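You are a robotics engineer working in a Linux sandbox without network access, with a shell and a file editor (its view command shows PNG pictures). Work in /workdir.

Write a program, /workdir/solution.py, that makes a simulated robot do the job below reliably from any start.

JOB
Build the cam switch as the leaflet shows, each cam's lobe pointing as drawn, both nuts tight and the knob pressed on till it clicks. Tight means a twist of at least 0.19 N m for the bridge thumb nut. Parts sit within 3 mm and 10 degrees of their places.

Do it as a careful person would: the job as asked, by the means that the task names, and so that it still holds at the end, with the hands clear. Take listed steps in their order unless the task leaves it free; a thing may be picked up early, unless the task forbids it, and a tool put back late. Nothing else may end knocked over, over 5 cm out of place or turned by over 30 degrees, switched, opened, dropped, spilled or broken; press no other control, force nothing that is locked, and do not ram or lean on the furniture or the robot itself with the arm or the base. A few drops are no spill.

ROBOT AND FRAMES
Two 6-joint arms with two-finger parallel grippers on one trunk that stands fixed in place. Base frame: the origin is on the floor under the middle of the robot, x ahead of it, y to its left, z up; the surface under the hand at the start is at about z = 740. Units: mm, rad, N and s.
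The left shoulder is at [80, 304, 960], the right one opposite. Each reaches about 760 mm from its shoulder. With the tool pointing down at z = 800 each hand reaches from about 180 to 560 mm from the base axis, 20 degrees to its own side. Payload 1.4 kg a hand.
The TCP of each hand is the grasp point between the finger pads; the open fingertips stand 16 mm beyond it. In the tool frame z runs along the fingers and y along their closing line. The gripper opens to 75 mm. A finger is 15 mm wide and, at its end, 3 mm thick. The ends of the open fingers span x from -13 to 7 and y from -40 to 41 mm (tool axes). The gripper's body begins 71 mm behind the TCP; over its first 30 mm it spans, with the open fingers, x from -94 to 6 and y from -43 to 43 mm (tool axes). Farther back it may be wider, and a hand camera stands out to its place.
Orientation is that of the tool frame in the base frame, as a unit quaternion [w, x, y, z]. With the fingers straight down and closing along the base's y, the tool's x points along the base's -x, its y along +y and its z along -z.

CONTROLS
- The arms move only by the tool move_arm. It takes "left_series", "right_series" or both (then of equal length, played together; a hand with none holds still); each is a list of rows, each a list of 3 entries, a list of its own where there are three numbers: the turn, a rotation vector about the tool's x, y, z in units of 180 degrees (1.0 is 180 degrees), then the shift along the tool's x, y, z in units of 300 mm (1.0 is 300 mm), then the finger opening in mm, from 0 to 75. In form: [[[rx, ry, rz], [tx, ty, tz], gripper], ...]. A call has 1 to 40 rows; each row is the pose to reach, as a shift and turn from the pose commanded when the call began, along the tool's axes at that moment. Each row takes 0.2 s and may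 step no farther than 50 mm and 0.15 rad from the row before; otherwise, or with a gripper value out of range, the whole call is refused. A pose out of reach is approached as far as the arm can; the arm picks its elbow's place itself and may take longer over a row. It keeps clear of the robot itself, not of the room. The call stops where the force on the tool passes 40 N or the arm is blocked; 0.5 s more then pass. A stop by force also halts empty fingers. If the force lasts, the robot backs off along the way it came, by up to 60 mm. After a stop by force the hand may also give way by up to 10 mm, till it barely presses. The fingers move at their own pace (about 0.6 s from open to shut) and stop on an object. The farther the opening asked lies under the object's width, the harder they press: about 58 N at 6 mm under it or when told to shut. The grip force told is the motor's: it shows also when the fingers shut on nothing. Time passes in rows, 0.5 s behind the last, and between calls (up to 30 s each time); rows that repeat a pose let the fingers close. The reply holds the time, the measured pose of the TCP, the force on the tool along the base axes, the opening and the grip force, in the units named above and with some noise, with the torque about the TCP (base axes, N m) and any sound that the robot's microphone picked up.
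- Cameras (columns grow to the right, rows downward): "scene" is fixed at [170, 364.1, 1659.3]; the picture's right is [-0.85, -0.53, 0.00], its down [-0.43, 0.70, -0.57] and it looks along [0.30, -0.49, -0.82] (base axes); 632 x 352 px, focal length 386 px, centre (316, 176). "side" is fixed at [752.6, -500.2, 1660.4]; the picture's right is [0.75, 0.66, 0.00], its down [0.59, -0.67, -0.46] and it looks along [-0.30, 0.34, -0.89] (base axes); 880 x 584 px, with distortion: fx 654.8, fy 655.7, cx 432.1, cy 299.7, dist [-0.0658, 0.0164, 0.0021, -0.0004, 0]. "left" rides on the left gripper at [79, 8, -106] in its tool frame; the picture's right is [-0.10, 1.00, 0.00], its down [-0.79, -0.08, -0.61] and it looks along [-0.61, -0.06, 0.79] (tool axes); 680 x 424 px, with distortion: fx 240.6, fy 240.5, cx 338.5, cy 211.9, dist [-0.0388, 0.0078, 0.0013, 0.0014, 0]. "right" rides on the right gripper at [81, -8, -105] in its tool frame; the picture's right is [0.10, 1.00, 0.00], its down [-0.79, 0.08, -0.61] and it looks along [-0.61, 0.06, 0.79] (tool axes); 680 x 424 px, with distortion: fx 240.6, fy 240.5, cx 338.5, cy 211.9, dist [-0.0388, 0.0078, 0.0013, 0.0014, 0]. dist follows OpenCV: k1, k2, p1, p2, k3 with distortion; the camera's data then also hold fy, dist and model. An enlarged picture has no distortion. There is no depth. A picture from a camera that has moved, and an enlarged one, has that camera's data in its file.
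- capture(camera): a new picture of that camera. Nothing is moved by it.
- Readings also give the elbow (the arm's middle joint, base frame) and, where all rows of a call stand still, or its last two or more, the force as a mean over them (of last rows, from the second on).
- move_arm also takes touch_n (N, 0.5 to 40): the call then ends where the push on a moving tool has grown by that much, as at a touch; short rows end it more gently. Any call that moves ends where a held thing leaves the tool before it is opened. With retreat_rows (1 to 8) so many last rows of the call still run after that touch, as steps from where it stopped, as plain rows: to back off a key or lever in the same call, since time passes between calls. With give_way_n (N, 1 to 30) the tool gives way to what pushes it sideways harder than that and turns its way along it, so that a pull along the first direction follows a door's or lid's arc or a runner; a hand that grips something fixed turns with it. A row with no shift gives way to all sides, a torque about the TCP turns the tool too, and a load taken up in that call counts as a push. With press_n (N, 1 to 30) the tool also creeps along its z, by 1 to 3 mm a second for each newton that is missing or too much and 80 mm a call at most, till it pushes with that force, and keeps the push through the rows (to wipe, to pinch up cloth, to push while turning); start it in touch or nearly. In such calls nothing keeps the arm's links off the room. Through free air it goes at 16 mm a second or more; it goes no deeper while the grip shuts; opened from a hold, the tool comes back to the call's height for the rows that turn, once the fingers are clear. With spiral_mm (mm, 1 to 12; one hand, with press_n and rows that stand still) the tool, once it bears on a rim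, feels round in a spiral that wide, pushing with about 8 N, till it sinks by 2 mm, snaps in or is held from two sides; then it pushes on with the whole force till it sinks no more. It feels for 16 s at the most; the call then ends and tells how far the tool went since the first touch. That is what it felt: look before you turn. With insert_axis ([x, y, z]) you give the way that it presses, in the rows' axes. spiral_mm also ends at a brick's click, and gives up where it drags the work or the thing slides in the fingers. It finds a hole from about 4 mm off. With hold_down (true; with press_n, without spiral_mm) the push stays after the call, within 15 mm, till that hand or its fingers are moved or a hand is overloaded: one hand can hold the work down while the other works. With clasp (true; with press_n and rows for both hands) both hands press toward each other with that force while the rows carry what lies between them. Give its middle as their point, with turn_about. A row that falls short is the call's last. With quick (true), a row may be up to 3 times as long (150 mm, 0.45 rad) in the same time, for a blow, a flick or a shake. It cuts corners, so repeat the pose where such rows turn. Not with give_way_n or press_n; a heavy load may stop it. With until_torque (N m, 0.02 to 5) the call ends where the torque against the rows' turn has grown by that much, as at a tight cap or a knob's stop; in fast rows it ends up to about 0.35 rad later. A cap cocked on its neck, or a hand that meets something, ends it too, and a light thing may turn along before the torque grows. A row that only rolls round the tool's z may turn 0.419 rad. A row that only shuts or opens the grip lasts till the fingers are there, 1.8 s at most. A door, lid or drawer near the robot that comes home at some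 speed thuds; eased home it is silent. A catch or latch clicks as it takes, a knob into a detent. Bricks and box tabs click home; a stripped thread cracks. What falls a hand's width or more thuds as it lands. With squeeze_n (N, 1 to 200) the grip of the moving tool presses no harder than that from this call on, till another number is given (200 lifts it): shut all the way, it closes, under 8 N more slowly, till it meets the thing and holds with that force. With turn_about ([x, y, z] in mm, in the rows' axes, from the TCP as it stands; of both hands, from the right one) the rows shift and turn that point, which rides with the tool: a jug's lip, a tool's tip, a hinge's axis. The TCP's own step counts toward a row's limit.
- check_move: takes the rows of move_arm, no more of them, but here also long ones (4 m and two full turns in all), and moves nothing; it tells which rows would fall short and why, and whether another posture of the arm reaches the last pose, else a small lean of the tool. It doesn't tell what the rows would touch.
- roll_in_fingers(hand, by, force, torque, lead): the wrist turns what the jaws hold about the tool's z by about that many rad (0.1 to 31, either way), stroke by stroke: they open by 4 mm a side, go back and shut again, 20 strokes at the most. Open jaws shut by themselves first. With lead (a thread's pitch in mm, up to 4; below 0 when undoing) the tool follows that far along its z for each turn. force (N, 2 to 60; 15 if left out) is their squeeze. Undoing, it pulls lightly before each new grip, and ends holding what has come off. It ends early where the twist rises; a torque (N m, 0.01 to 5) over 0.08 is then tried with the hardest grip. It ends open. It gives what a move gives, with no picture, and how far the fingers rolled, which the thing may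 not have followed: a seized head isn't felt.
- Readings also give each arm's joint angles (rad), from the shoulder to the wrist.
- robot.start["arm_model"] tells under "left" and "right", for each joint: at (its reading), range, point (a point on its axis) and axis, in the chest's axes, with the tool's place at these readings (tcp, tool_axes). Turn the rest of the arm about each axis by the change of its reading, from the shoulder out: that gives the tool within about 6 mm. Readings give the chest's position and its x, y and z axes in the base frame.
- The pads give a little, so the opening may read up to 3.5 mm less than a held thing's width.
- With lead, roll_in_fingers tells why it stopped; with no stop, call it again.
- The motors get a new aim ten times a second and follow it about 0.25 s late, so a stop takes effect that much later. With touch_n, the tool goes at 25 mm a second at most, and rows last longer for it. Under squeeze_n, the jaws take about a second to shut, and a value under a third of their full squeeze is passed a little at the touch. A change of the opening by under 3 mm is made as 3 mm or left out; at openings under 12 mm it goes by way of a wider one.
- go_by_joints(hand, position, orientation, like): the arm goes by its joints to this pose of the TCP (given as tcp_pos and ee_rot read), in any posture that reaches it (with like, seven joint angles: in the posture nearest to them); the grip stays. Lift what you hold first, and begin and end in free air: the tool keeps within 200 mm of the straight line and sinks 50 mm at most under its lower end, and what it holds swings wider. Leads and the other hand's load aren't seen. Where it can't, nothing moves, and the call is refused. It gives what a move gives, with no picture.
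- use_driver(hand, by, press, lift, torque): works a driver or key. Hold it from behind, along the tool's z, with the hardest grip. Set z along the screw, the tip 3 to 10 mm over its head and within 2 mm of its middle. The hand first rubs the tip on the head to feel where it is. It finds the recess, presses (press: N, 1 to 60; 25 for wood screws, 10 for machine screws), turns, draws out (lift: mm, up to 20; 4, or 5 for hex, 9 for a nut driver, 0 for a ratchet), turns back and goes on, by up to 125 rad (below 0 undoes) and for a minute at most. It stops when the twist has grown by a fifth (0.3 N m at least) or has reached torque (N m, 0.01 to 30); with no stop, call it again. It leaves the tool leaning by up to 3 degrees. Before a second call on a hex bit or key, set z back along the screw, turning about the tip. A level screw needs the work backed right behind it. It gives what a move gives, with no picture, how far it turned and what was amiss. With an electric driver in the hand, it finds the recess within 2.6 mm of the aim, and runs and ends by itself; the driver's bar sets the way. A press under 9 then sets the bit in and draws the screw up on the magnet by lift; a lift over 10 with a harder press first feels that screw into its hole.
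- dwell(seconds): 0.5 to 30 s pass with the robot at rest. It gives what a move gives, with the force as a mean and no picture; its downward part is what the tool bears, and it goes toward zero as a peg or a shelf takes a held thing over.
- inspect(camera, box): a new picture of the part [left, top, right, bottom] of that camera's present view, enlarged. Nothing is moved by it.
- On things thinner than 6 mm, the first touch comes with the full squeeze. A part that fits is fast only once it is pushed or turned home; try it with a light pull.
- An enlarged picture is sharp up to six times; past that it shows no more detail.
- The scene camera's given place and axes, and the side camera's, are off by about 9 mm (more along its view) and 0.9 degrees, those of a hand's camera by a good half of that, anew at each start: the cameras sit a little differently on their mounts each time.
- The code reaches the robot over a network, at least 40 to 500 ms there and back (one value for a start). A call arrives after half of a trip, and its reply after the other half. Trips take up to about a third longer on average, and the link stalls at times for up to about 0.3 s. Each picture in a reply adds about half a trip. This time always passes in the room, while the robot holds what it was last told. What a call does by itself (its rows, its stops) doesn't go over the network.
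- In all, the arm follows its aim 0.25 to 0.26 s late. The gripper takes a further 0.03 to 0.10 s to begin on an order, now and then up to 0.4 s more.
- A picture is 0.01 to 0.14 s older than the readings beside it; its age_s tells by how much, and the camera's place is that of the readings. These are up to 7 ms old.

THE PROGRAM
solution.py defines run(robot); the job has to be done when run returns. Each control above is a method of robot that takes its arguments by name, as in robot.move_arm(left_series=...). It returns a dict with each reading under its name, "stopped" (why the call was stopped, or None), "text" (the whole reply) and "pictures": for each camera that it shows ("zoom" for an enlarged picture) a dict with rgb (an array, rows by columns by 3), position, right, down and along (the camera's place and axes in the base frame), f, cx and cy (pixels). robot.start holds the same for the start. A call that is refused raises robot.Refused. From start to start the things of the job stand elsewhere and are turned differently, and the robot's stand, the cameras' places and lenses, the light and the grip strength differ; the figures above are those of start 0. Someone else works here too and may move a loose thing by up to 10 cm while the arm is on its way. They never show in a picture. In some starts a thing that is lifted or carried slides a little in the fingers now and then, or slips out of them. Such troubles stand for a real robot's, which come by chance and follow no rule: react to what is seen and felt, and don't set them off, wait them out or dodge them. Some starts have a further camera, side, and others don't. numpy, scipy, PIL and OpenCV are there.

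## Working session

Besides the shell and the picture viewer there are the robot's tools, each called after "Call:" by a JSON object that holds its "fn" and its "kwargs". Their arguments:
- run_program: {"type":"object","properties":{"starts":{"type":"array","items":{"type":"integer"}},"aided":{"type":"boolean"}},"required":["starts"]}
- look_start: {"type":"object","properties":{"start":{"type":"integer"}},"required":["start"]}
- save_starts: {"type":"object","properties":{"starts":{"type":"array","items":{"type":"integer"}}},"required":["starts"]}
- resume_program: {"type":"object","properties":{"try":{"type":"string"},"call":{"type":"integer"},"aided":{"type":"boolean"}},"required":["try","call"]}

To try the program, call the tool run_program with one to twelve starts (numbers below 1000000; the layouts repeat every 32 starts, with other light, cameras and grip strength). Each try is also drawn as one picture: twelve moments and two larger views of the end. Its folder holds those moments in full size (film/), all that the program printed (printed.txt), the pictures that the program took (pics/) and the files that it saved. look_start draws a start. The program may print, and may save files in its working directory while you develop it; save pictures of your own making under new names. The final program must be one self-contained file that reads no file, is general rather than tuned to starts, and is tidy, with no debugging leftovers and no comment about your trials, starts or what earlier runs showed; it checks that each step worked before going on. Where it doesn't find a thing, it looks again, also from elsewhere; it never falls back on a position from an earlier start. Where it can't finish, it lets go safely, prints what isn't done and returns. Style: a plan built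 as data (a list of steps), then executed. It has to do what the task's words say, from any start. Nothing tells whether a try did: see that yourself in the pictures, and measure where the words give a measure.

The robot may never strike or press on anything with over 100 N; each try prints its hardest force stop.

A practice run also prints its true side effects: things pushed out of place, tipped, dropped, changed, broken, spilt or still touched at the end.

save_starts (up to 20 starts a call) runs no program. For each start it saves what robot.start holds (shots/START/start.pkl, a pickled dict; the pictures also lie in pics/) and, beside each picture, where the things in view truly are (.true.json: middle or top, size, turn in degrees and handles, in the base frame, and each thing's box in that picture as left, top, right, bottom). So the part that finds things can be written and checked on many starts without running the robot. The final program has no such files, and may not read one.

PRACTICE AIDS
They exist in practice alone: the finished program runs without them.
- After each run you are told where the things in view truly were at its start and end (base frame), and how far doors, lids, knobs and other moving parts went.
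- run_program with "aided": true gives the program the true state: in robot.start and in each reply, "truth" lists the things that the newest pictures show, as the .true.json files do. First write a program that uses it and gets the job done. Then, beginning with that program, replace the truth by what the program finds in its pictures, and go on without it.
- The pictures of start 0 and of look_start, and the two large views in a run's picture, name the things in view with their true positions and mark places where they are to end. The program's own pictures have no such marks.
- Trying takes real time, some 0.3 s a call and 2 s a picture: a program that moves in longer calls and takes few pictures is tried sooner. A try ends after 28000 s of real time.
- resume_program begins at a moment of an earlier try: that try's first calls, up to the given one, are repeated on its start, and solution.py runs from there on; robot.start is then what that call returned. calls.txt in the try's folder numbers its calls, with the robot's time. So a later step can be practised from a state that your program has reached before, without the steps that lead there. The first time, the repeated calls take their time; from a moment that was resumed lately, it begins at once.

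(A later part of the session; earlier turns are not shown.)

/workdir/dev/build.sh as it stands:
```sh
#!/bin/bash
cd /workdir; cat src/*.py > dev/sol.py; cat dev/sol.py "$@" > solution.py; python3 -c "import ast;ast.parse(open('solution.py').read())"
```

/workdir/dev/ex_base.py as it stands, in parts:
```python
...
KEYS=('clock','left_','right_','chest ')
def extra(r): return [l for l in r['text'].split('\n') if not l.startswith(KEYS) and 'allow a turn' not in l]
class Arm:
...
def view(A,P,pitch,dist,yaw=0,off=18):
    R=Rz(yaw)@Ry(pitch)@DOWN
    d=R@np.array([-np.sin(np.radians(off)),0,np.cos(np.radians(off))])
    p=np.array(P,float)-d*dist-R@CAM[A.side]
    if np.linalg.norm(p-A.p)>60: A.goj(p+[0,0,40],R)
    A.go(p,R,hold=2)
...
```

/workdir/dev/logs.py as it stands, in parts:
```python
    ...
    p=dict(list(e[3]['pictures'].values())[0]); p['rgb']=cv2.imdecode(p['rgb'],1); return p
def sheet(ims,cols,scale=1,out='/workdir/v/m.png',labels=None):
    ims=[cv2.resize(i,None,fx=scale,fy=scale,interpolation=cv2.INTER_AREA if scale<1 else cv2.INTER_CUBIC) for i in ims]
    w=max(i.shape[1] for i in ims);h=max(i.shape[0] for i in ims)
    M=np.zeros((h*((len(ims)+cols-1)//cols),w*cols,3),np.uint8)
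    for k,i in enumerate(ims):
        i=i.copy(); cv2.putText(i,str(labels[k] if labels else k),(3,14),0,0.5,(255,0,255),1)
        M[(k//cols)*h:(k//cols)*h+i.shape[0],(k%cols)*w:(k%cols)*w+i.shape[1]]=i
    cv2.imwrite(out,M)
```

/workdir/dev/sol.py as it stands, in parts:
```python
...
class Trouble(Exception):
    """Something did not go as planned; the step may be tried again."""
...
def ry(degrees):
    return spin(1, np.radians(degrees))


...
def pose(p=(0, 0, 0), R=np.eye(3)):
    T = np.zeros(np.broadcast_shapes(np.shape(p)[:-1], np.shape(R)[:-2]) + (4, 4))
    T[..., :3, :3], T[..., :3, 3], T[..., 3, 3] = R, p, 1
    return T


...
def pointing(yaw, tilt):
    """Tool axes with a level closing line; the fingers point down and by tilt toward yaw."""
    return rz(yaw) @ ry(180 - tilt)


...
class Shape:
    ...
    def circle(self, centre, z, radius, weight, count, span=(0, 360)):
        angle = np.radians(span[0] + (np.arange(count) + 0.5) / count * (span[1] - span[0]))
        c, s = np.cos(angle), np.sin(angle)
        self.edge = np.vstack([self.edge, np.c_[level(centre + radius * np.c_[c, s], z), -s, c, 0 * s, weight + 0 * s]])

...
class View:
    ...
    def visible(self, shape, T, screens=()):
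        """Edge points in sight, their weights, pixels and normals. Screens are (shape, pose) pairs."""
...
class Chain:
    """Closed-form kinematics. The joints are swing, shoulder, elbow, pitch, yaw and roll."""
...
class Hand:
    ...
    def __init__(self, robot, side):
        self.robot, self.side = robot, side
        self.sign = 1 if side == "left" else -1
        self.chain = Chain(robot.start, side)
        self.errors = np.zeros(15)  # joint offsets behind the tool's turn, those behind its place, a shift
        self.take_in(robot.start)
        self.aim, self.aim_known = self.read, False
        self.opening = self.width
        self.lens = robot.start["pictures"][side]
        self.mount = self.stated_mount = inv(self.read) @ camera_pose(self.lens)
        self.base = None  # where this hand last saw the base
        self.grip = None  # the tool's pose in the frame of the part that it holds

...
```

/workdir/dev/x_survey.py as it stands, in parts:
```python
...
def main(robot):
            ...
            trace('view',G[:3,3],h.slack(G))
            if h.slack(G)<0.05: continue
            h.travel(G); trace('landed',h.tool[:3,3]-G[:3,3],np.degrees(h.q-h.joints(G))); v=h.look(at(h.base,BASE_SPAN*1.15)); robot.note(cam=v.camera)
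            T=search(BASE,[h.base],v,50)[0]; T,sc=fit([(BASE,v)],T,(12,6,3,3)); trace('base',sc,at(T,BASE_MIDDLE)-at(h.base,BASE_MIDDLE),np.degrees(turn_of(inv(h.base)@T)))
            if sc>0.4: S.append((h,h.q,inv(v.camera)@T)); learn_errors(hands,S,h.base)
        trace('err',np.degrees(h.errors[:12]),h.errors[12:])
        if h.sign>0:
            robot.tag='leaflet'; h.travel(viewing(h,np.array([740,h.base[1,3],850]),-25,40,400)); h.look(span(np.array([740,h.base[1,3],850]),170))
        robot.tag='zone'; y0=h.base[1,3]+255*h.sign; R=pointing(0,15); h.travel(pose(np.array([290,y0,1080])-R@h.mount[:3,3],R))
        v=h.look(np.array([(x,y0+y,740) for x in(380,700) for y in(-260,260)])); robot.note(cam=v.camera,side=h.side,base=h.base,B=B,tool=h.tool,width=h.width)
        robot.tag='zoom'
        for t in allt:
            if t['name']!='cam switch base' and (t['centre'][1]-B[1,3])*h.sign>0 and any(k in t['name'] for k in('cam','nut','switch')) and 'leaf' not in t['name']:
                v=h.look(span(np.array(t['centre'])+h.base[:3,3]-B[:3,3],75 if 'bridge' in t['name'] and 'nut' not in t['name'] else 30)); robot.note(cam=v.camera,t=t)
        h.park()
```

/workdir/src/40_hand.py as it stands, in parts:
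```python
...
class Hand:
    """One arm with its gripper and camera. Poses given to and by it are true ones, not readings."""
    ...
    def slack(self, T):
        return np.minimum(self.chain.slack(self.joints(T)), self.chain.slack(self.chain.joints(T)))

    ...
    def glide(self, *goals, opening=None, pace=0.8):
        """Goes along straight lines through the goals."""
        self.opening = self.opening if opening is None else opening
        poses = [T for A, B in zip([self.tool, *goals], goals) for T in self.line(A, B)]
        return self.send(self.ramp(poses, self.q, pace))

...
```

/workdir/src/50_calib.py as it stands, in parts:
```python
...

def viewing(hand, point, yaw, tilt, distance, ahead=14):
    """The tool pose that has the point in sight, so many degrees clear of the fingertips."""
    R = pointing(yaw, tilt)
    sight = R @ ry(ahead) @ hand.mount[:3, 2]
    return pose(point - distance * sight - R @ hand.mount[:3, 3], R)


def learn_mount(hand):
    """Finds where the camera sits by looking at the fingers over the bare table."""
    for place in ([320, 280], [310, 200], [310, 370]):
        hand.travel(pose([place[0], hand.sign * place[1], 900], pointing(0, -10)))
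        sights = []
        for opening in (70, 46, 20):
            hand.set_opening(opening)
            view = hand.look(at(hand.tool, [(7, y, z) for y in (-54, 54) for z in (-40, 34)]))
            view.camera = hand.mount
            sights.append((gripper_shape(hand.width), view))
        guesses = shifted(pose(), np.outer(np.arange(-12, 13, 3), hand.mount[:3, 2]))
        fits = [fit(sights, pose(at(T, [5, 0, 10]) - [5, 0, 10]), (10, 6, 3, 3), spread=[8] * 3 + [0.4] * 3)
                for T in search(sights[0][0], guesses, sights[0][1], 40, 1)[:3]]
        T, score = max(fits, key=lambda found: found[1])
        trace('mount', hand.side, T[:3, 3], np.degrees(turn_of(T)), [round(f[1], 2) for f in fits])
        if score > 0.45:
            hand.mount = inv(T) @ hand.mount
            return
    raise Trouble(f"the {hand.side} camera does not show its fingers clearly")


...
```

```bash
cd /workdir; cat > dev/lg.py <<'E'
import pickle,cv2,numpy as np,glob,sys
sys.path.insert(0,'/workdir/dev')
from sol import *
np.set_printoptions(precision=2,suppress=True,linewidth=200)
def trace(*a): print(*[round(float(x),2) if isinstance(x,(float,np.floating)) else x for x in a])
import sol; sol.trace=trace
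def load(run):
    return pickle.load(open(sorted(glob.glob(f'/workdir/runs/{run}/log.pkl'))[0],'rb'))
def pic(e):
    p=dict(list(e[3]['pictures'].values())[0]); p['rgb']=cv2.imdecode(p['rgb'],1); return p
def sheet(ims,cols,scale=1,out='/workdir/v/m.png',labels=None):
    ims=[cv2.resize(i,None,fx=scale,fy=scale,interpolation=cv2.INTER_AREA if scale<1 else cv2.INTER_CUBIC) for i in ims]
    w=max(i.shape[1] for i in ims);h=max(i.shape[0] for i in ims)
    M=np.zeros((h*((len(ims)+cols-1)//cols),w*cols,3),np.uint8)
    for k,i in enumerate(ims):
        i=i.copy(); cv2.putText(i,str(labels[k] if labels else k),(3,14),0,0.5,(255,0,255),1)
        M[(k//cols)*h:(k//cols)*h+i.shape[0],(k%cols)*w:(k%cols)*w+i.shape[1]]=i
    cv2.imwrite(out,M)
def draw(view,items,r=12):
    im=np.ascontiguousarray(view.rgb[...,::-1])
    for k,it in enumerate(items):
        P,W,u,n=view.visible(*it)
        for p in u: cv2.circle(im,tuple(np.round(p*16).astype(int)),r,[(0,255,0),(255,0,255),(0,255,255)][k%3],-1,cv2.LINE_AA,4)
    return im
def extra(r): return [l for l in r.get('text','').split('\n') if not l.startswith(('clock','left_','right_','chest ')) and 'allow a turn' not in l]
E
python3 - <<'E'
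import sys; sys.path.insert(0,'dev')
from lg import *
st,L=load('015_start2')
for e in L:
    if e[1]!='note': print(e[1],len(e[2].get('left_series',[])),e[3].get('clock'),e[3].get('left_tcp_pos'),e[3].get('left_joint angles'),extra(e[3]))
C=Chain(st,'left'); print(np.degrees(C.limit))
E
```

```text
move_arm 8 2.5 [268.3, 453.2, 998.3] [-0.539, 0.105, 0.0, 1.646, 1.407, 1.585, -0.524] []
go_by_joints 0 3.6 [268.2, 453.1, 998.3] [-0.539, 0.105, 0.0, 1.646, 1.408, 1.585, -0.524] []
move_arm 12 7.0 [318.3, 280.0, 897.1] [0.059, 0.339, 0.0, 1.81, 1.175, 1.557, 0.058] []
move_arm 1 8.7 [318.4, 280.2, 897.1] [0.058, 0.339, 0.0, 1.81, 1.175, 1.555, 0.056] []
inspect 0 None None None ['2.57 times; it has an f, cx and cy of its own']
move_arm 1 10.5 [318.4, 280.2, 897.1] [0.058, 0.339, 0.0, 1.812, 1.175, 1.555, 0.056] []
inspect 0 None None None ['2.57 times; it has an f, cx and cy of its own']
move_arm 1 12.6 [318.3, 280.2, 897.1] [0.058, 0.339, 0.0, 1.812, 1.175, 1.555, 0.056] []
inspect 0 None None None ['2.57 times; it has an f, cx and cy of its own']
move_arm 14 16.2 [426.1, 91.3, 1005.7] [0.513, 0.691, 0.0, 0.77, 1.517, 1.593, 0.122] ['left hand out of reach, approached as far as the arm can: row 9 (row 9: joint 4 at its end (1 is at the shoulder); short by 21.0 mm and 0.035 rad)']
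[148.  88.   2.  88.  88. 118.]
```

```bash
cd /workdir; python3 - <<'E'
s=open('src/50_calib.py').read()
a=s.index('def viewing'); b=s.index('def learn_mount')
s=s[:a]+'''def viewing(hand, point, yaw, tilt, distance, ahead=14):
    """The tool pose that has the point in sight, so many degrees clear of the fingertips.

    The tilt is raised as far as reach asks."""
    R = pointing(yaw, tilt + np.arange(0, 50, 3))
    sight = R @ ry(ahead) @ hand.mount[:3, 2]
    poses = pose(point - distance * sight - R @ hand.mount[:3, 3], R)
    return poses[np.argmax(np.minimum(hand.slack(poses), 0.25))]


'''+s[b:]
open('src/50_calib.py','w').write(s)
s=open('src/40_hand.py').read()
s=s.replace('''        self.opening = self.opening if opening is None else opening
        A, B =''','''        if self.slack(goal) < -0.05:
            raise Trouble(f"a place is out of the {self.side} arm's reach")
        self.opening = self.opening if opening is None else opening
        A, B =''')
open('src/40_hand.py','w').write(s)
E
sed -i 's/pose(np.array(\[290,y0,1080\])/pose(np.array([290,y0,1070])/' dev/x_survey.py; dev/build.sh dev/rec.py dev/x_survey.py; python3 - <<'E'
import sys; sys.path.insert(0,'/workdir/dev')
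from lg import *
st=pickle.load(open('/workdir/shots/3/start.pkl','rb'))
for s in('left','right'):
  h=Hand(type('r',(),{'start':st}),s)
  for y in(100,250,420):
    R=pointing(0,15); G=pose(np.array([290,y*h.sign,1070])-R@h.mount[:3,3],R); print(G[:3,3],h.slack(G))
  G=viewing(h,np.array([510,0,770]),-25*h.sign,12,400,18); print(G[:3,3],h.slack(G))
E
```

```text
[394.09  91.89 987.54] 0.21910368774474906
[394.09 241.89 987.54] 0.3277493358253937
[394.09 411.89 987.54] 0.30591705601591135
[ 382.65   76.58 1001.99] 0.35753494301748
[393.88 -91.83 987.4 ] 0.22020497108997636
[ 393.88 -241.83  987.4 ] 0.3287142090590379
[ 393.88 -411.83  987.4 ] 0.3069697553102838
[ 383.08  -76.91 1002.17] 0.35692138265813267
```

Call:
{"fn": "run_program", "kwargs": {"starts": [1,2,5,7,8,10,12,13,15,16,18,19], "aided": true}}

```text
start 1: the program ran to its end; ended at 91 s after 57 calls; force stops 0; side effects: none; picture: runs/016_start1/film.png
truly, at the start (base frame, mm): cam switch base middle [502.0, 37.0, 789.0], turned -55.0 degrees; fibre barrier middle [550.0, 333.0, 757.0], turned -90.0 degrees; lever switch middle [605.0, 326.0, 753.0], turned -173.0 degrees; red cam middle [474.0, -138.0, 756.0], turned 69.0 degrees; fibre barrier middle [550.0, 281.0, 757.0], turned -90.0 degrees; lever switch middle [647.0, 388.0, 745.0], turned -29.0 degrees; yellow cam middle [484.0, -226.0, 756.0], turned 119.0 degrees; fibre barrier middle [550.0, 229.0, 757.0], turned -90.0 degrees; lever switch middle [645.0, 193.0, 750.0], turned 132.0 degrees; blue cam middle [537.0, -310.0, 748.0], turned 146.0 degrees; fibre barrier middle [550.0, 177.0, 757.0], turned -90.0 degrees; lever switch middle [467.0, 202.0, 753.0], turned 160.0 degrees; white cam middle [541.0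, -123.0, 756.0], turned 0.0 degrees; switch bridge middle [606.0, -195.0, 752.0], turned -176.0 degrees; bridge thumb nut middle [482.0, 386.0, 747.0], turned 71.0 degrees; bridge thumb nut middle [594.0, 190.0, 755.0], turned 174.0 degrees
truly, at the end (base frame, mm): cam switch base middle [502.0, 37.0, 789.0], turned -55.0 degrees; fibre barrier middle [550.0, 333.0, 757.0], turned -90.0 degrees; lever switch middle [605.0, 326.0, 753.0], turned -173.0 degrees; red cam middle [474.0, -138.0, 756.0], turned 69.0 degrees; fibre barrier middle [550.0, 281.0, 757.0], turned -90.0 degrees; lever switch middle [647.0, 388.0, 745.0], turned -29.0 degrees; yellow cam middle [484.0, -226.0, 756.0], turned 119.0 degrees; fibre barrier middle [550.0, 229.0, 757.0], turned -90.0 degrees; lever switch middle [645.0, 193.0, 750.0], turned 132.0 degrees; blue cam middle [537.0, -310.0, 748.0], turned 146.0 degrees; fibre barrier middle [550.0, 177.0, 757.0], turned -90.0 degrees; lever switch middle [467.0, 202.0, 753.0], turned 160.0 degrees; white cam middle [541.0, -123.0, 756.0], turned 0.0 degrees; switch bridge middle [606.0, -195.0, 752.0], turned -176.0 degrees; bridge thumb nut middle [482.0, 386.0, 747.0], turned 71.0 degrees; bridge thumb nut middle [594.0, 190.0, 755.0], turned 174.0 degrees
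[11 16] first 0.78 [ 8.49 -1.09 10.06] [ 2.98 -0.03 -1.58]
[11 16] errors [0.06] [501.54  31.12 -56.14]
[11 16] view [481.38 110.42 919.17] 0.31
[12 21] landed [ 0.65 -0.27  1.94] [ 0.01  0.13 -0.66  0.45 -0.01 -0.11]
[13 21] base 0.81 [1.46 2.24 0.03] [ 0.28 -0.35  0.22]
[13 21] errors [0.72 0.72] [502.36  35.65 -54.4 ]
[13 21] view [435.44  90.46 891.8 ] 0.81
[14 25] landed [-1.4   1.06 -0.94] [ 0.09 -0.12  0.34  0.02  0.12 -0.12]
[15 25] base 0.71 [-1.51 -0.87  0.98] [-0.07 -0.23  0.09]
[15 25] errors [0.62 1.37 0.89] [500.19  34.44 -55.02]
[15 25] view [425.9   43.08 923.21] 0.28
[16 29] landed [-0.17  1.04  0.39] [ 0.17 -0.56  0.85 -0.59  0.19 -0.  ]
[17 29] base 0.82 [-2.39 -1.75  0.4 ] [-0.06 -0.05 -0.12]
[17 29] errors [0.68 1.96 0.38 1.98] [499.06  35.69 -55.22]
[17 29] view [454.54  76.87 908.33] 0.35
[18 33] landed [-0.23 -0.63  1.11] [-0.08 -0.04 -0.18  0.16 -0.08 -0.28]
[19 33] base 0.75 [0.21 0.81 0.59] [ 0.08 -0.02  0.02]
[19 33] errors [0.7  1.81 0.45 2.22 0.43] [499.29  35.33 -55.14]
[19 33] err [-0.1   0.    0.    1.38  2.25 -2.21  0.1   0.22  0.41  0.51 -0.08 -0.2 ] [ 0.    0.   -2.86]
[39 58] mount right [ 1.42 -1.31 -1.83] [-0.31 -0.05 -0.09] [np.float64(0.94), np.float64(0.94), np.float64(0.94)]
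[41 63] first 0.78 [-15.07 -17.84 -17.27] [-4.79  1.09 -0.4 ]
[41 63] errors [0.69 1.86 0.42 2.29 0.42 0.09] [501.91  31.85 -55.09]
[41 63] view [407.64  19.07 919.39] 0.3
[42 67] landed [-0.4  -1.2  -0.08] [-0.01 -0.09  0.17  0.1   0.14 -0.09]
[43 67] base 0.8 [ 0.61 -2.3   3.56] [0.15 0.28 0.1 ]
[43 67] errors [0.68 1.86 0.43 2.29 0.42 1.41 1.37] [503.51  32.94 -55.02]
[43 67] view [439.41 -25.88 901.04] 0.61
[44 71] landed [-1.54  0.1  -0.73] [ 0.08 -0.05  0.21  0.06 -0.09  0.12]
[45 71] base 0.83 [ 0.73 -0.64 -0.05] [ 0.05 -0.09 -0.05]
[45 71] errors [0.7  1.87 0.42 2.28 0.44 1.44 1.49 0.5 ] [503.01  32.48 -55.17]
[45 71] view [480.64 -67.04 914.25] 0.33
[46 76] landed [-1.05  1.01 -1.01] [ 0.13 -0.07  0.35 -0.23 -0.08  0.08]
[47 76] base 0.77 [0.02 1.43 0.81] [-0.1  -0.25  0.04]
[47 76] errors [0.68 1.86 0.43 2.3  0.43 1.39 1.05 0.89 0.81] [504.24  33.01 -55.03]
[47 76] view [446.79 -20.83 906.79] 0.42
[48 80] landed [ 0.04 -1.93 -1.53] [-0.16  0.16  0.03  0.19  0.08 -0.04]
[49 80] base 0.82 [-1.6   1.32  0.71] [0.04 0.09 0.21]
[49 80] errors [0.68 1.86 0.44 2.31 0.42 1.55 0.89 1.3  0.85 1.57] [504.42  32.99 -54.95]
[49 80] err [ 0.02 -0.   -0.   -4.76  0.92 -0.8   0.18  0.35 -0.79 -0.6   0.07  0.11] [-4.1   2.46  1.21]
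real 108 cpu 6 81

start 2: the program ran to its end; ended at 94 s after 56 calls; force stops 0; side effects: none; picture: runs/016_start2/film.png
truly, at the start (base frame, mm): cam switch base middle [487.0, 66.0, 789.0], turned -107.0 degrees; fibre barrier middle [550.0, 383.0, 757.0], turned -90.0 degrees; lever switch middle [488.0, 390.0, 753.0], turned -36.0 degrees; red cam middle [477.0, -73.0, 756.0], turned 0.0 degrees; fibre barrier middle [550.0, 331.0, 757.0], turned -90.0 degrees; lever switch middle [494.0, 459.0, 745.0], turned -130.0 degrees; yellow cam middle [477.0, -277.0, 748.0], turned 118.0 degrees; fibre barrier middle [550.0, 279.0, 757.0], turned -90.0 degrees; lever switch middle [480.0, 280.0, 753.0], turned -90.0 degrees; blue cam middle [542.0, -169.0, 756.0], turned 153.0 degrees; fibre barrier middle [550.0, 227.0, 757.0], turned -90.0 degrees; lever switch middle [480.0, 228.0, 753.0], turned -90.0 degrees; white cam middle [553.0, -102.0, 756.0], turned 66.0 degrees; switch bridge middle [603.0, -135.0, 752.0], turned -90.0 degrees; bridge thumb nut middle [634.0, 347.0, 755.0], turned -3.0 degrees; bridge thumb nut middle [426.0, 321.0, 751.0], turned 110.0 degrees
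truly, at the end (base frame, mm): cam switch base middle [487.0, 66.0, 789.0], turned -107.0 degrees; fibre barrier middle [550.0, 383.0, 757.0], turned -90.0 degrees; lever switch middle [488.0, 390.0, 753.0], turned -36.0 degrees; red cam middle [477.0, -73.0, 756.0], turned 0.0 degrees; fibre barrier middle [550.0, 331.0, 757.0], turned -90.0 degrees; lever switch middle [494.0, 459.0, 745.0], turned -130.0 degrees; yellow cam middle [477.0, -277.0, 748.0], turned 118.0 degrees; fibre barrier middle [550.0, 279.0, 757.0], turned -90.0 degrees; lever switch middle [480.0, 280.0, 753.0], turned -90.0 degrees; blue cam middle [542.0, -169.0, 756.0], turned 153.0 degrees; fibre barrier middle [550.0, 227.0, 757.0], turned -90.0 degrees; lever switch middle [480.0, 228.0, 753.0], turned -90.0 degrees; white cam middle [553.0, -102.0, 756.0], turned 66.0 degrees; switch bridge middle [603.0, -135.0, 752.0], turned -90.0 degrees; bridge thumb nut middle [634.0, 347.0, 755.0], turned -3.0 degrees; bridge thumb nut middle [426.0, 321.0, 751.0], turned 110.0 degrees
7.58  6.81 -1.52] [-2.39 -0.7   0.59]
[11 17] errors [0.07] [ 488.69   72.66 -106.53]
[11 17] view [468.6  145.36 926.3 ] 0.28
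[12 21] landed [-1.83  0.06 -0.69] [-0.04 -0.27  0.6  -0.19  0.03 -0.3 ]
[13 21] base 0.76 [-1.1  -1.71  0.64] [ 0.07  0.39 -0.14]
[13 21] errors [0.62 0.55] [ 490.07   69.77 -107.  ]
[13 21] view [425.75 119.62 899.72] 0.72
[14 26] landed [0.92 0.48 1.63] [ 0.01 -0.15 -0.14  0.06 -0.21  0.19]
[15 26] base 0.82 [ 0.02 -1.21 -0.49] [ 0.04 -0.1   0.08]
[15 26] errors [0.83 0.5  0.72] [ 489.98   68.8  -107.09]
[15 26] view [422.23  75.71 929.98] 0.26
[16 30] landed [-1.36  1.28 -1.19] [0.09 0.12 0.09 0.33 0.09 0.03]
[17 30] base 0.86 [-0.64 -0.99  1.51] [ 0.08 -0.18 -0.09]
[17 30] errors [1.07 0.6  0.6  1.09] [ 490.44   68.52 -107.09]
[17 30] view [450.74 105.33 914.82] 0.31
[18 34] landed [-0.9  -0.06 -0.61] [-0.11  0.02  0.11  0.07 -0.21 -0.33]
[19 34] base 0.82 [-0.21  1.1   0.83] [ 0.03 -0.02  0.08]
[19 34] errors [0.86 0.65 0.7  1.12 0.74] [ 490.75   68.22 -107.  ]
[19 34] err [ 0.07 -0.   -0.   -2.01 -0.9   1.05 -0.07  0.34 -0.28 -0.68 -0.01 -0.03] [ 0.    0.   -2.42]
[38 59] mount right [-4.38  1.73  6.37] [-0.49 -0.    0.3 ] [np.float64(0.95), np.float64(0.95), np.float64(0.95)]
[40 64] first 0.76 [ -0.28 -21.79 -10.6 ] [-0.06 -4.45 -0.04]
[40 64] errors [0.87 0.64 0.67 1.12 0.74 0.08] [ 490.97   64.43 -107.05]
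[40 64] view [398.22  48.29 909.17] 0.37
[41 68] landed [ 0.36 -0.82 -0.71] [-0.08  0.08  0.02  0.02  0.01 -0.18]
[42 68] base 0.83 [1.37 1.92 3.93] [0.12 0.47 0.22]
[42 68] errors [0.92 0.74 0.66 1.03 0.7  1.11 1.03] [ 490.99   66.65 -106.56]
[42 68] view [435.    10.76 895.98] 0.53
[43 73] landed [-1.12  0.23 -0.13] [ 0.16 -0.1   0.19 -0.01  0.2   0.11]
[44 73] base 0.73 [ 0.49 -0.7  -1.57] [ 0.1   0.15 -0.03]
[44 73] errors [0.91 0.71 0.67 1.06 0.71 0.72 1.86 0.79] [ 490.53   66.47 -106.72]
[44 73] view [472.36 -32.36 904.09] 0.4
[45 77] landed [-1.28 -0.78 -2.01] [ 0.03 -0.15  0.67 -0.33  0.11  0.11]
[46 77] base 0.82 [ 0.2   0.93 -2.4 ] [0.24 0.06 0.01]
[46 77] errors [0.91 0.71 0.67 1.06 0.71 0.74 2.39 0.52 1.56] [ 490.66   66.83 -106.72]
[46 77] view [440.73  16.07 901.21] 0.3
[47 82] landed [-1.91 -1.53 -0.55] [-0.01 -0.3   0.62  0.03 -0.07 -0.12]
[48 82] base 0.71 [-1.09  1.26  0.83] [0.03 0.06 0.19]
[48 82] errors [0.91 0.73 0.67 1.04 0.71 0.8  2.11 0.83 1.78 1.09] [ 490.84   66.87 -106.63]
[48 82] err [-0.34 -0.   -0.   -3.31 -2.76  0.44  0.12  0.72 -0.08 -0.21 -0.77  0.12] [0.28 1.91 3.3 ]
real 121 cpu 6 80

start 5: the program ran to its end; ended at 67 s after 56 calls; force stops 0; side effects: none; picture: runs/016_start5/film.png
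truly, at the start (base frame, mm): cam switch base middle [535.0, 92.0, 789.0], turned -117.0 degrees; fibre barrier middle [550.0, 383.0, 757.0], turned -90.0 degrees; lever switch middle [516.0, 441.0, 745.0], turned 157.0 degrees; red cam middle [477.0, -73.0, 756.0], turned 0.0 degrees; fibre barrier middle [550.0, 331.0, 757.0], turned -90.0 degrees; lever switch middle [439.0, 316.0, 753.0], turned -167.0 degrees; yellow cam middle [584.0, -290.0, 748.0], turned 9.0 degrees; fibre barrier middle [550.0, 279.0, 757.0], turned -90.0 degrees; lever switch middle [502.0, 274.0, 753.0], turned -84.0 degrees; blue cam middle [443.0, -185.0, 756.0], turned -167.0 degrees; fibre barrier middle [550.0, 227.0, 757.0], turned -90.0 degrees; lever switch middle [480.0, 228.0, 753.0], turned -90.0 degrees; white cam middle [533.0, -115.0, 756.0], turned 22.0 degrees; switch bridge middle [603.0, -135.0, 752.0], turned -90.0 degrees; bridge thumb nut middle [663.0, 308.0, 747.0], turned 70.0 degrees; bridge thumb nut middle [609.0, 265.0, 755.0], turned -90.0 degrees
truly, at the end (base frame, mm): cam switch base middle [535.0, 92.0, 789.0], turned -117.0 degrees; fibre barrier middle [550.0, 383.0, 757.0], turned -90.0 degrees; lever switch middle [516.0, 441.0, 745.0], turned 157.0 degrees; red cam middle [477.0, -73.0, 756.0], turned 0.0 degrees; fibre barrier middle [550.0, 331.0, 757.0], turned -90.0 degrees; lever switch middle [439.0, 316.0, 753.0], turned -167.0 degrees; yellow cam middle [584.0, -290.0, 748.0], turned 9.0 degrees; fibre barrier middle [550.0, 279.0, 757.0], turned -90.0 degrees; lever switch middle [502.0, 274.0, 753.0], turned -84.0 degrees; blue cam middle [443.0, -185.0, 756.0], turned -167.0 degrees; fibre barrier middle [550.0, 227.0, 757.0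], turned -90.0 degrees; lever switch middle [480.0, 228.0, 753.0], turned -90.0 degrees; white cam middle [533.0, -115.0, 756.0], turned 22.0 degrees; switch bridge middle [603.0, -135.0, 752.0], turned -90.0 degrees; bridge thumb nut middle [663.0, 308.0, 747.0], turned 70.0 degrees; bridge thumb nut middle [609.0, 265.0, 755.0], turned -90.0 degrees
10.96] [ 0.67  1.82 -3.74]
[11 13] errors [0.07] [ 538.32   78.41 -120.37]
[11 13] view [501.05 145.67 928.11] 0.25
[12 16] landed [-0.94 -0.39 -0.35] [-0.07 -0.08  0.2  -0.03 -0.03 -0.32]
[13 16] base 0.82 [-0.89  7.34  0.  ] [ 1.04 -0.11 -0.1 ]
[13 16] errors [0.78 0.78] [ 534.93   90.61 -117.08]
[13 16] view [459.49 126.04 901.1 ] 0.79
[14 20] landed [-0.53  0.77  0.65] [ 0.01 -0.03 -0.15  0.39 -0.14 -0.03]
[15 20] base 0.84 [-2.54 -0.12  0.5 ] [ 0.15  0.   -0.1 ]
[15 20] errors [1.03 1.36 0.89] [ 534.91   89.49 -117.19]
[15 20] view [458.97  77.47 928.11] 0.29
[16 23] landed [-0.48  0.17 -0.35] [-0.04 -0.05  0.16 -0.05 -0.04  0.2 ]
[17 23] base 0.85 [-4.07 -0.85  0.45] [-0.04 -0.11 -0.14]
[17 23] errors [0.99 2.2  0.35 2.09] [ 534.57   91.05 -117.19]
[17 23] view [484.76 114.59 916.88] 0.27
[18 26] landed [-0.38 -0.77  0.29] [-0.07  0.19 -0.39  0.34  0.03 -0.25]
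[19 26] base 0.85 [0.31 1.98 0.31] [0.06 0.05 0.05]
[19 26] errors [1.04 1.68 0.65 2.29 1.28] [ 533.94   90.95 -117.03]
[19 26] err [-0.09  0.    0.    0.91  0.48 -4.4   0.09 -0.03  0.32  0.57 -0.13 -0.63] [-0.    0.   -4.46]
[38 42] mount right [ 5.88  0.27 -6.41] [ 0.23  0.23 -0.23] [np.float64(0.94), np.float64(0.94), np.float64(0.94)]
[40 46] first 0.75 [3.75 0.18 5.11] [ 0.34  0.05 -0.55]
[40 46] errors [1.04 1.65 0.65 2.29 1.29 0.06] [ 534.78   92.44 -117.  ]
[40 46] view [414.52  73.13 904.  ] 0.4
[41 49] landed [ 0.33 -0.93  0.31] [-0.15 -0.04 -0.04  0.12 -0.23 -0.35]
[42 49] base 0.82 [-1.14  2.14  4.16] [ 0.07  0.48 -0.15]
[42 49] errors [0.98 1.81 0.74 2.33 1.2  0.88 0.86] [ 534.44   94.59 -116.44]
[42 49] view [467.92  28.67 902.91] 0.29
[43 53] landed [-1.24 -0.03  0.62] [ 0.01 -0.04 -0.12  0.37 -0.15  0.26]
[44 53] base 0.82 [ 1.22 -2.86  0.04] [ 0.15  0.23 -0.15]
[44 53] errors [1.02 1.73 0.69 2.29 1.25 1.22 1.06 1.01] [ 532.74   92.87 -116.83]
[44 53] view [509.76 -26.74 904.  ] 0.25
[45 56] landed [-1.41 -0.06  0.66] [ 0.16 -0.11 -0.04  0.33  0.35  0.27]
[46 56] base 0.8 [ 0.35 -1.66 -1.44] [ 0.31  0.19 -0.08]
[46 56] errors [1.04 1.68 0.66 2.27 1.27 1.16 1.44 0.6  0.81] [ 531.3    91.94 -117.05]
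[46 56] view [461.65  23.43 899.59] 0.44
[47 60] landed [ 0.57 -1.51 -1.97] [-0.16  0.33 -0.21  0.27 -0.04 -0.28]
[48 60] base 0.75 [-1.23  0.92  0.44] [-0.09  0.07  0.02]
[48 60] errors [1.04 1.7  0.67 2.28 1.26 1.25 1.32 0.97 0.91 1.15] [ 531.29   91.92 -116.99]
[48 60] err [-0.35  0.    0.    0.4  -0.71 -0.87  0.13  0.64  0.5   0.83 -0.44 -0.1 ] [ 2.4  -0.75  2.36]
real 94 cpu 6 80

start 7: the program ran to its end; ended at 96 s after 56 calls; force stops 0; side effects: none; picture: runs/016_start7/film.png
truly, at the start (base frame, mm): cam switch base middle [515.0, 79.0, 789.0], turned -55.0 degrees; fibre barrier middle [550.0, 383.0, 757.0], turned -90.0 degrees; lever switch middle [558.0, 451.0, 745.0], turned -32.0 degrees; red cam middle [424.0, -103.0, 752.0], turned 81.0 degrees; fibre barrier middle [550.0, 331.0, 757.0], turned -90.0 degrees; lever switch middle [642.0, 359.0, 750.0], turned 140.0 degrees; yellow cam middle [561.0, -166.0, 756.0], turned 126.0 degrees; fibre barrier middle [550.0, 279.0, 757.0], turned -90.0 degrees; lever switch middle [427.0, 379.0, 751.0], turned -134.0 degrees; blue cam middle [492.0, -183.0, 756.0], turned 171.0 degrees; fibre barrier middle [550.0, 227.0, 757.0], turned -90.0 degrees; lever switch middle [629.0, 225.0, 753.0], turned 167.0 degrees; white cam middle [511.0, -107.0, 756.0], turned -77.0 degrees; switch bridge middle [629.0, -175.0, 752.0], turned 84.0 degrees; bridge thumb nut middle [661.0, 439.0, 747.0], turned 98.0 degrees; bridge thumb nut middle [465.0, 278.0, 755.0], turned 114.0 degrees
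truly, at the end (base frame, mm): cam switch base middle [515.0, 79.0, 789.0], turned -55.0 degrees; fibre barrier middle [550.0, 383.0, 757.0], turned -90.0 degrees; lever switch middle [558.0, 451.0, 745.0], turned -32.0 degrees; red cam middle [424.0, -103.0, 752.0], turned 81.0 degrees; fibre barrier middle [550.0, 331.0, 757.0], turned -90.0 degrees; lever switch middle [642.0, 359.0, 750.0], turned 140.0 degrees; yellow cam middle [561.0, -166.0, 756.0], turned 126.0 degrees; fibre barrier middle [550.0, 279.0, 757.0], turned -90.0 degrees; lever switch middle [427.0, 379.0, 751.0], turned -134.0 degrees; blue cam middle [492.0, -183.0, 756.0], turned 171.0 degrees; fibre barrier middle [550.0, 227.0, 757.0], turned -90.0 degrees; lever switch middle [629.0, 225.0, 753.0], turned 167.0 degrees; white cam middle [511.0, -107.0, 756.0], turned -77.0 degrees; switch bridge middle [629.0, -175.0, 752.0], turned 84.0 degrees; bridge thumb nut middle [661.0, 439.0, 747.0], turned 98.0 degrees; bridge thumb nut middle [465.0, 278.0, 755.0], turned 114.0 degrees
first 0.75 [  5.2  -13.65  14.16] [ 0.03 -3.06  1.49]
[11 18] errors [0.09] [512.95  73.56 -54.  ]
[11 18] view [483.95 149.19 928.68] 0.31
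[12 22] landed [-0.92 -0.49  0.32] [-0.12 -0.19  0.23 -0.08 -0.12 -0.23]
[13 22] base 0.77 [ 0.46  3.36 -2.06] [ 0.37  0.23 -0.15]
[13 22] errors [0.92 0.78] [508.    74.86 -53.86]
[13 22] view [434.56 121.94 901.24] 0.75
[14 26] landed [-0.35  0.31  0.58] [ 0.02 -0.11 -0.    0.14  0.06  0.24]
[15 26] base 0.72 [-0.76 -1.27  1.2 ] [ 0.04 -0.07 -0.05]
[15 26] errors [1.03 1.21 0.83] [506.82  74.07 -54.15]
[15 26] view [433.39  73.81 932.69] 0.28
[16 30] landed [ 0.04  0.88 -0.59] [ 0.07 -0.09  0.28 -0.2  -0.02  0.29]
[17 30] base 0.82 [ 0.29 -2.49 -0.23] [ 0.08 -0.07 -0.22]
[17 30] errors [1.16 1.43 0.67 1.62] [505.89  73.83 -54.36]
[17 30] view [457.83 108.22 917.78] 0.35
[18 35] landed [ 0.81 -0.93 -0.94] [-0.09  0.42 -0.47  0.15 -0.11 -0.15]
[19 35] base 0.73 [ 0.82  0.19 -0.63] [0.06 0.02 0.  ]
[19 35] errors [1.21 1.17 0.71 1.53 0.57] [505.42  74.07 -54.4 ]
[19 35] err [ 0.34  0.    0.    2.95 -0.32  1.29 -0.34  0.06  0.75  1.08  0.07  0.21] [ 0.   -0.   -3.66]
[38 60] mount right [0.42 4.9  4.03] [ 0.41 -0.24 -0.19] [np.float64(0.95), np.float64(0.95), np.float64(0.95)]
[40 64] first 0.79 [11.16  8.87 16.46] [ 2.57 -0.13 -1.37]
[40 64] errors [1.2  1.12 0.75 1.56 0.58 0.08] [508.93  80.84 -54.28]
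[40 64] view [411.26  67.12 909.65] 0.29
[41 70] landed [ 0.74 -1.11  0.46] [-0.16 -0.13  0.12 -0.06 -0.09 -0.26]
[42 70] base 0.82 [-0.09  3.3   4.43] [ 0.25  0.17 -0.27]
[42 70] errors [1.23 1.13 0.77 1.54 0.54 0.81 0.77] [508.57  82.66 -53.81]
[42 70] view [447.01  25.98 896.38] 0.48
[43 74] landed [-2.14  0.   -3.31] [ 0.23  0.1   0.49 -0.18  0.16 -0.21]
[44 74] base 0.79 [ 1.13 -3.52  0.58] [ 0.3   0.09 -0.32]
[44 74] errors [1.2  1.1  0.76 1.56 0.57 1.38 1.78 1.84] [507.24  81.2  -54.26]
[44 74] view [485.1  -21.45 904.33] 0.37
[45 79] landed [-0.2  -0.65  0.42] [ 0.02  0.   -0.15  0.3   0.18 -0.14]
[46 79] base 0.77 [ 1.16 -3.87 -1.11] [ 0.27 -0.1  -0.15]
[46 79] errors [1.18 1.16 0.74 1.57 0.6  1.43 2.29 0.83 1.56] [504.12  79.08 -54.69]
[46 79] view [448.63  27.56 901.94] 0.26
[47 83] landed [-0.19 -1.82 -0.15] [-0.15 -0.33  0.61 -0.21 -0.05 -0.09]
[48 83] base 0.82 [-1.57  1.63  0.22] [0.04 0.07 0.13]
[48 83] errors [1.19 1.12 0.74 1.56 0.59 1.45 1.63 1.28 2.24 1.53] [504.3   79.1  -54.57]
[48 83] err [-0.26  0.    0.    2.64 -0.92 -2.14  0.2   0.87  0.77  1.47 -0.35 -0.33] [ 0.79 -4.52  2.51]
real 113 cpu 6 80

start 8: the program ran to its end; ended at 67 s after 56 calls; force stops 0; side effects: none; picture: runs/016_start8/film.png
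truly, at the start (base frame, mm): cam switch base middle [517.0, 92.0, 789.0], turned -104.0 degrees; fibre barrier middle [550.0, 383.0, 757.0], turned -90.0 degrees; lever switch middle [459.0, 451.0, 745.0], turned 111.0 degrees; red cam middle [436.0, -94.0, 756.0], turned -135.0 degrees; fibre barrier middle [550.0, 331.0, 757.0], turned -90.0 degrees; lever switch middle [547.0, 459.0, 745.0], turned 46.0 degrees; yellow cam middle [524.0, -151.0, 756.0], turned -99.0 degrees; fibre barrier middle [550.0, 279.0, 757.0], turned -90.0 degrees; lever switch middle [458.0, 274.0, 753.0], turned 123.0 degrees; blue cam middle [483.0, -261.0, 748.0], turned -23.0 degrees; fibre barrier middle [550.0, 227.0, 757.0], turned -90.0 degrees; lever switch middle [480.0, 228.0, 753.0], turned -90.0 degrees; white cam middle [543.0, -79.0, 756.0], turned 128.0 degrees; switch bridge middle [594.0, -241.0, 750.0], turned -16.0 degrees; bridge thumb nut middle [645.0, 382.0, 749.0], turned -51.0 degrees; bridge thumb nut middle [649.0, 285.0, 752.0], turned -89.0 degrees
truly, at the end (base frame, mm): cam switch base middle [517.0, 92.0, 789.0], turned -104.0 degrees; fibre barrier middle [550.0, 383.0, 757.0], turned -90.0 degrees; lever switch middle [459.0, 451.0, 745.0], turned 111.0 degrees; red cam middle [436.0, -94.0, 756.0], turned -135.0 degrees; fibre barrier middle [550.0, 331.0, 757.0], turned -90.0 degrees; lever switch middle [547.0, 459.0, 745.0], turned 46.0 degrees; yellow cam middle [524.0, -151.0, 756.0], turned -99.0 degrees; fibre barrier middle [550.0, 279.0, 757.0], turned -90.0 degrees; lever switch middle [458.0, 274.0, 753.0], turned 123.0 degrees; blue cam middle [483.0, -261.0, 748.0], turned -23.0 degrees; fibre barrier middle [550.0, 227.0,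 757.0], turned -90.0 degrees; lever switch middle [480.0, 228.0, 753.0], turned -90.0 degrees; white cam middle [543.0, -79.0, 756.0], turned 128.0 degrees; switch bridge middle [594.0, -241.0, 750.0], turned -16.0 degrees; bridge thumb nut middle [645.0, 382.0, 749.0], turned -51.0 degrees; bridge thumb nut middle [649.0, 285.0, 752.0], turned -89.0 degrees
11.08 -2.77] [-2.38  2.51 -2.92]
[11 13] errors [0.06] [ 522.25   92.55 -106.32]
[11 13] view [484.65 177.38 930.44] 0.3
[12 16] landed [-3.21  0.24 -0.66] [-0.03 -0.54  1.01 -0.25  0.08 -0.33]
[13 16] base 0.81 [-3.18  0.89  1.63] [0.53 0.   0.06]
[13 16] errors [0.42 0.64] [ 523.11   94.24 -104.71]
[13 16] view [443.48 141.01 906.85] 0.74
[14 20] landed [-0.36  1.65  2.1 ] [ 0.17 -0.37  0.04  0.26 -0.03  0.1 ]
[15 20] base 0.82 [-1.04 -1.62 -0.7 ] [ 0.06  0.04 -0.1 ]
[15 20] errors [0.68 0.64 1.24] [ 523.33   93.34 -104.8 ]
[15 20] view [438.35  88.48 935.06] 0.26
[16 23] landed [-0.99  2.55 -1.55] [ 0.1  -0.31  0.86 -0.31 -0.33 -0.  ]
[17 23] base 0.86 [-2.67 -0.71  1.88] [-0.   -0.12 -0.08]
[17 23] errors [1.04 1.01 0.88 1.54] [ 523.14   93.71 -104.91]
[17 23] view [464.08 131.24 920.94] 0.36
[18 26] landed [-2.54 -0.49 -2.92] [-0.2  -0.    0.65 -0.17 -0.05 -0.1 ]
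[19 26] base 0.84 [-0.05  2.1   1.33] [ 0.02 -0.    0.18]
[19 26] errors [1.01 0.58 1.29 1.48 1.54] [ 523.29   93.5  -104.8 ]
[19 26] err [-0.02 -0.   -0.   -2.84  0.71 -2.62  0.02  0.15 -0.4  -0.55  0.03 -0.33] [-0.    0.   -2.38]
[38 42] mount right [0.85 0.04 0.11] [-0.22 -0.35 -0.89] [np.float64(0.93), np.float64(0.93), np.float64(0.93)]
[40 46] first 0.77 [ 4.36 11.08 16.58] [1.44 1.8  0.12]
[40 46] errors [1.06 0.56 1.29 1.47 1.54 0.08] [ 520.45   94.11 -104.85]
[40 46] view [414.96  77.05 907.63] 0.3
[41 49] landed [0.38 0.67 1.06] [-0.11  0.01 -0.26  0.08 -0.38  0.01]
[42 49] base 0.84 [-3.54  4.02  2.99] [-0.    0.47  0.04]
[42 49] errors [0.8  0.71 1.35 1.52 1.47 0.64 0.6 ] [ 519.81   95.51 -103.94]
[42 49] view [458.89  35.72 899.77] 0.36
[43 53] landed [-1.38 -1.33 -2.1 ] [-0.03  0.01  0.36  0.08 -0.08 -0.16]
[44 53] base 0.74 [ 1.25 -2.09  0.66] [ 0.07  0.27 -0.06]
[44 53] errors [0.82 0.66 1.33 1.51 1.49 0.82 1.22 0.9 ] [ 518.82   94.08 -104.23]
[44 53] view [497.21 -16.96 901.88] 0.37
[45 56] landed [-1.83 -1.23 -2.5 ] [ 0.04  0.04  0.34  0.17  0.17 -0.04]
[46 56] base 0.86 [ 1.22 -2.4   0.15] [ 0.19  0.23 -0.03]
[46 56] errors [0.9  0.61 1.31 1.51 1.5  0.91 1.41 0.4  0.77] [ 516.95   92.04 -104.53]
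[46 56] view [457.57  33.56 901.24] 0.34
[47 60] landed [-0.09 -0.75  0.98] [-0.14 -0.08 -0.1   0.26 -0.26 -0.06]
[48 60] base 0.74 [-1.15  1.22  0.06] [-0.04  0.01  0.14]
[48 60] errors [0.86 0.62 1.31 1.51 1.5  0.89 0.98 0.63 1.05 1.04] [ 517.01   91.98 -104.45]
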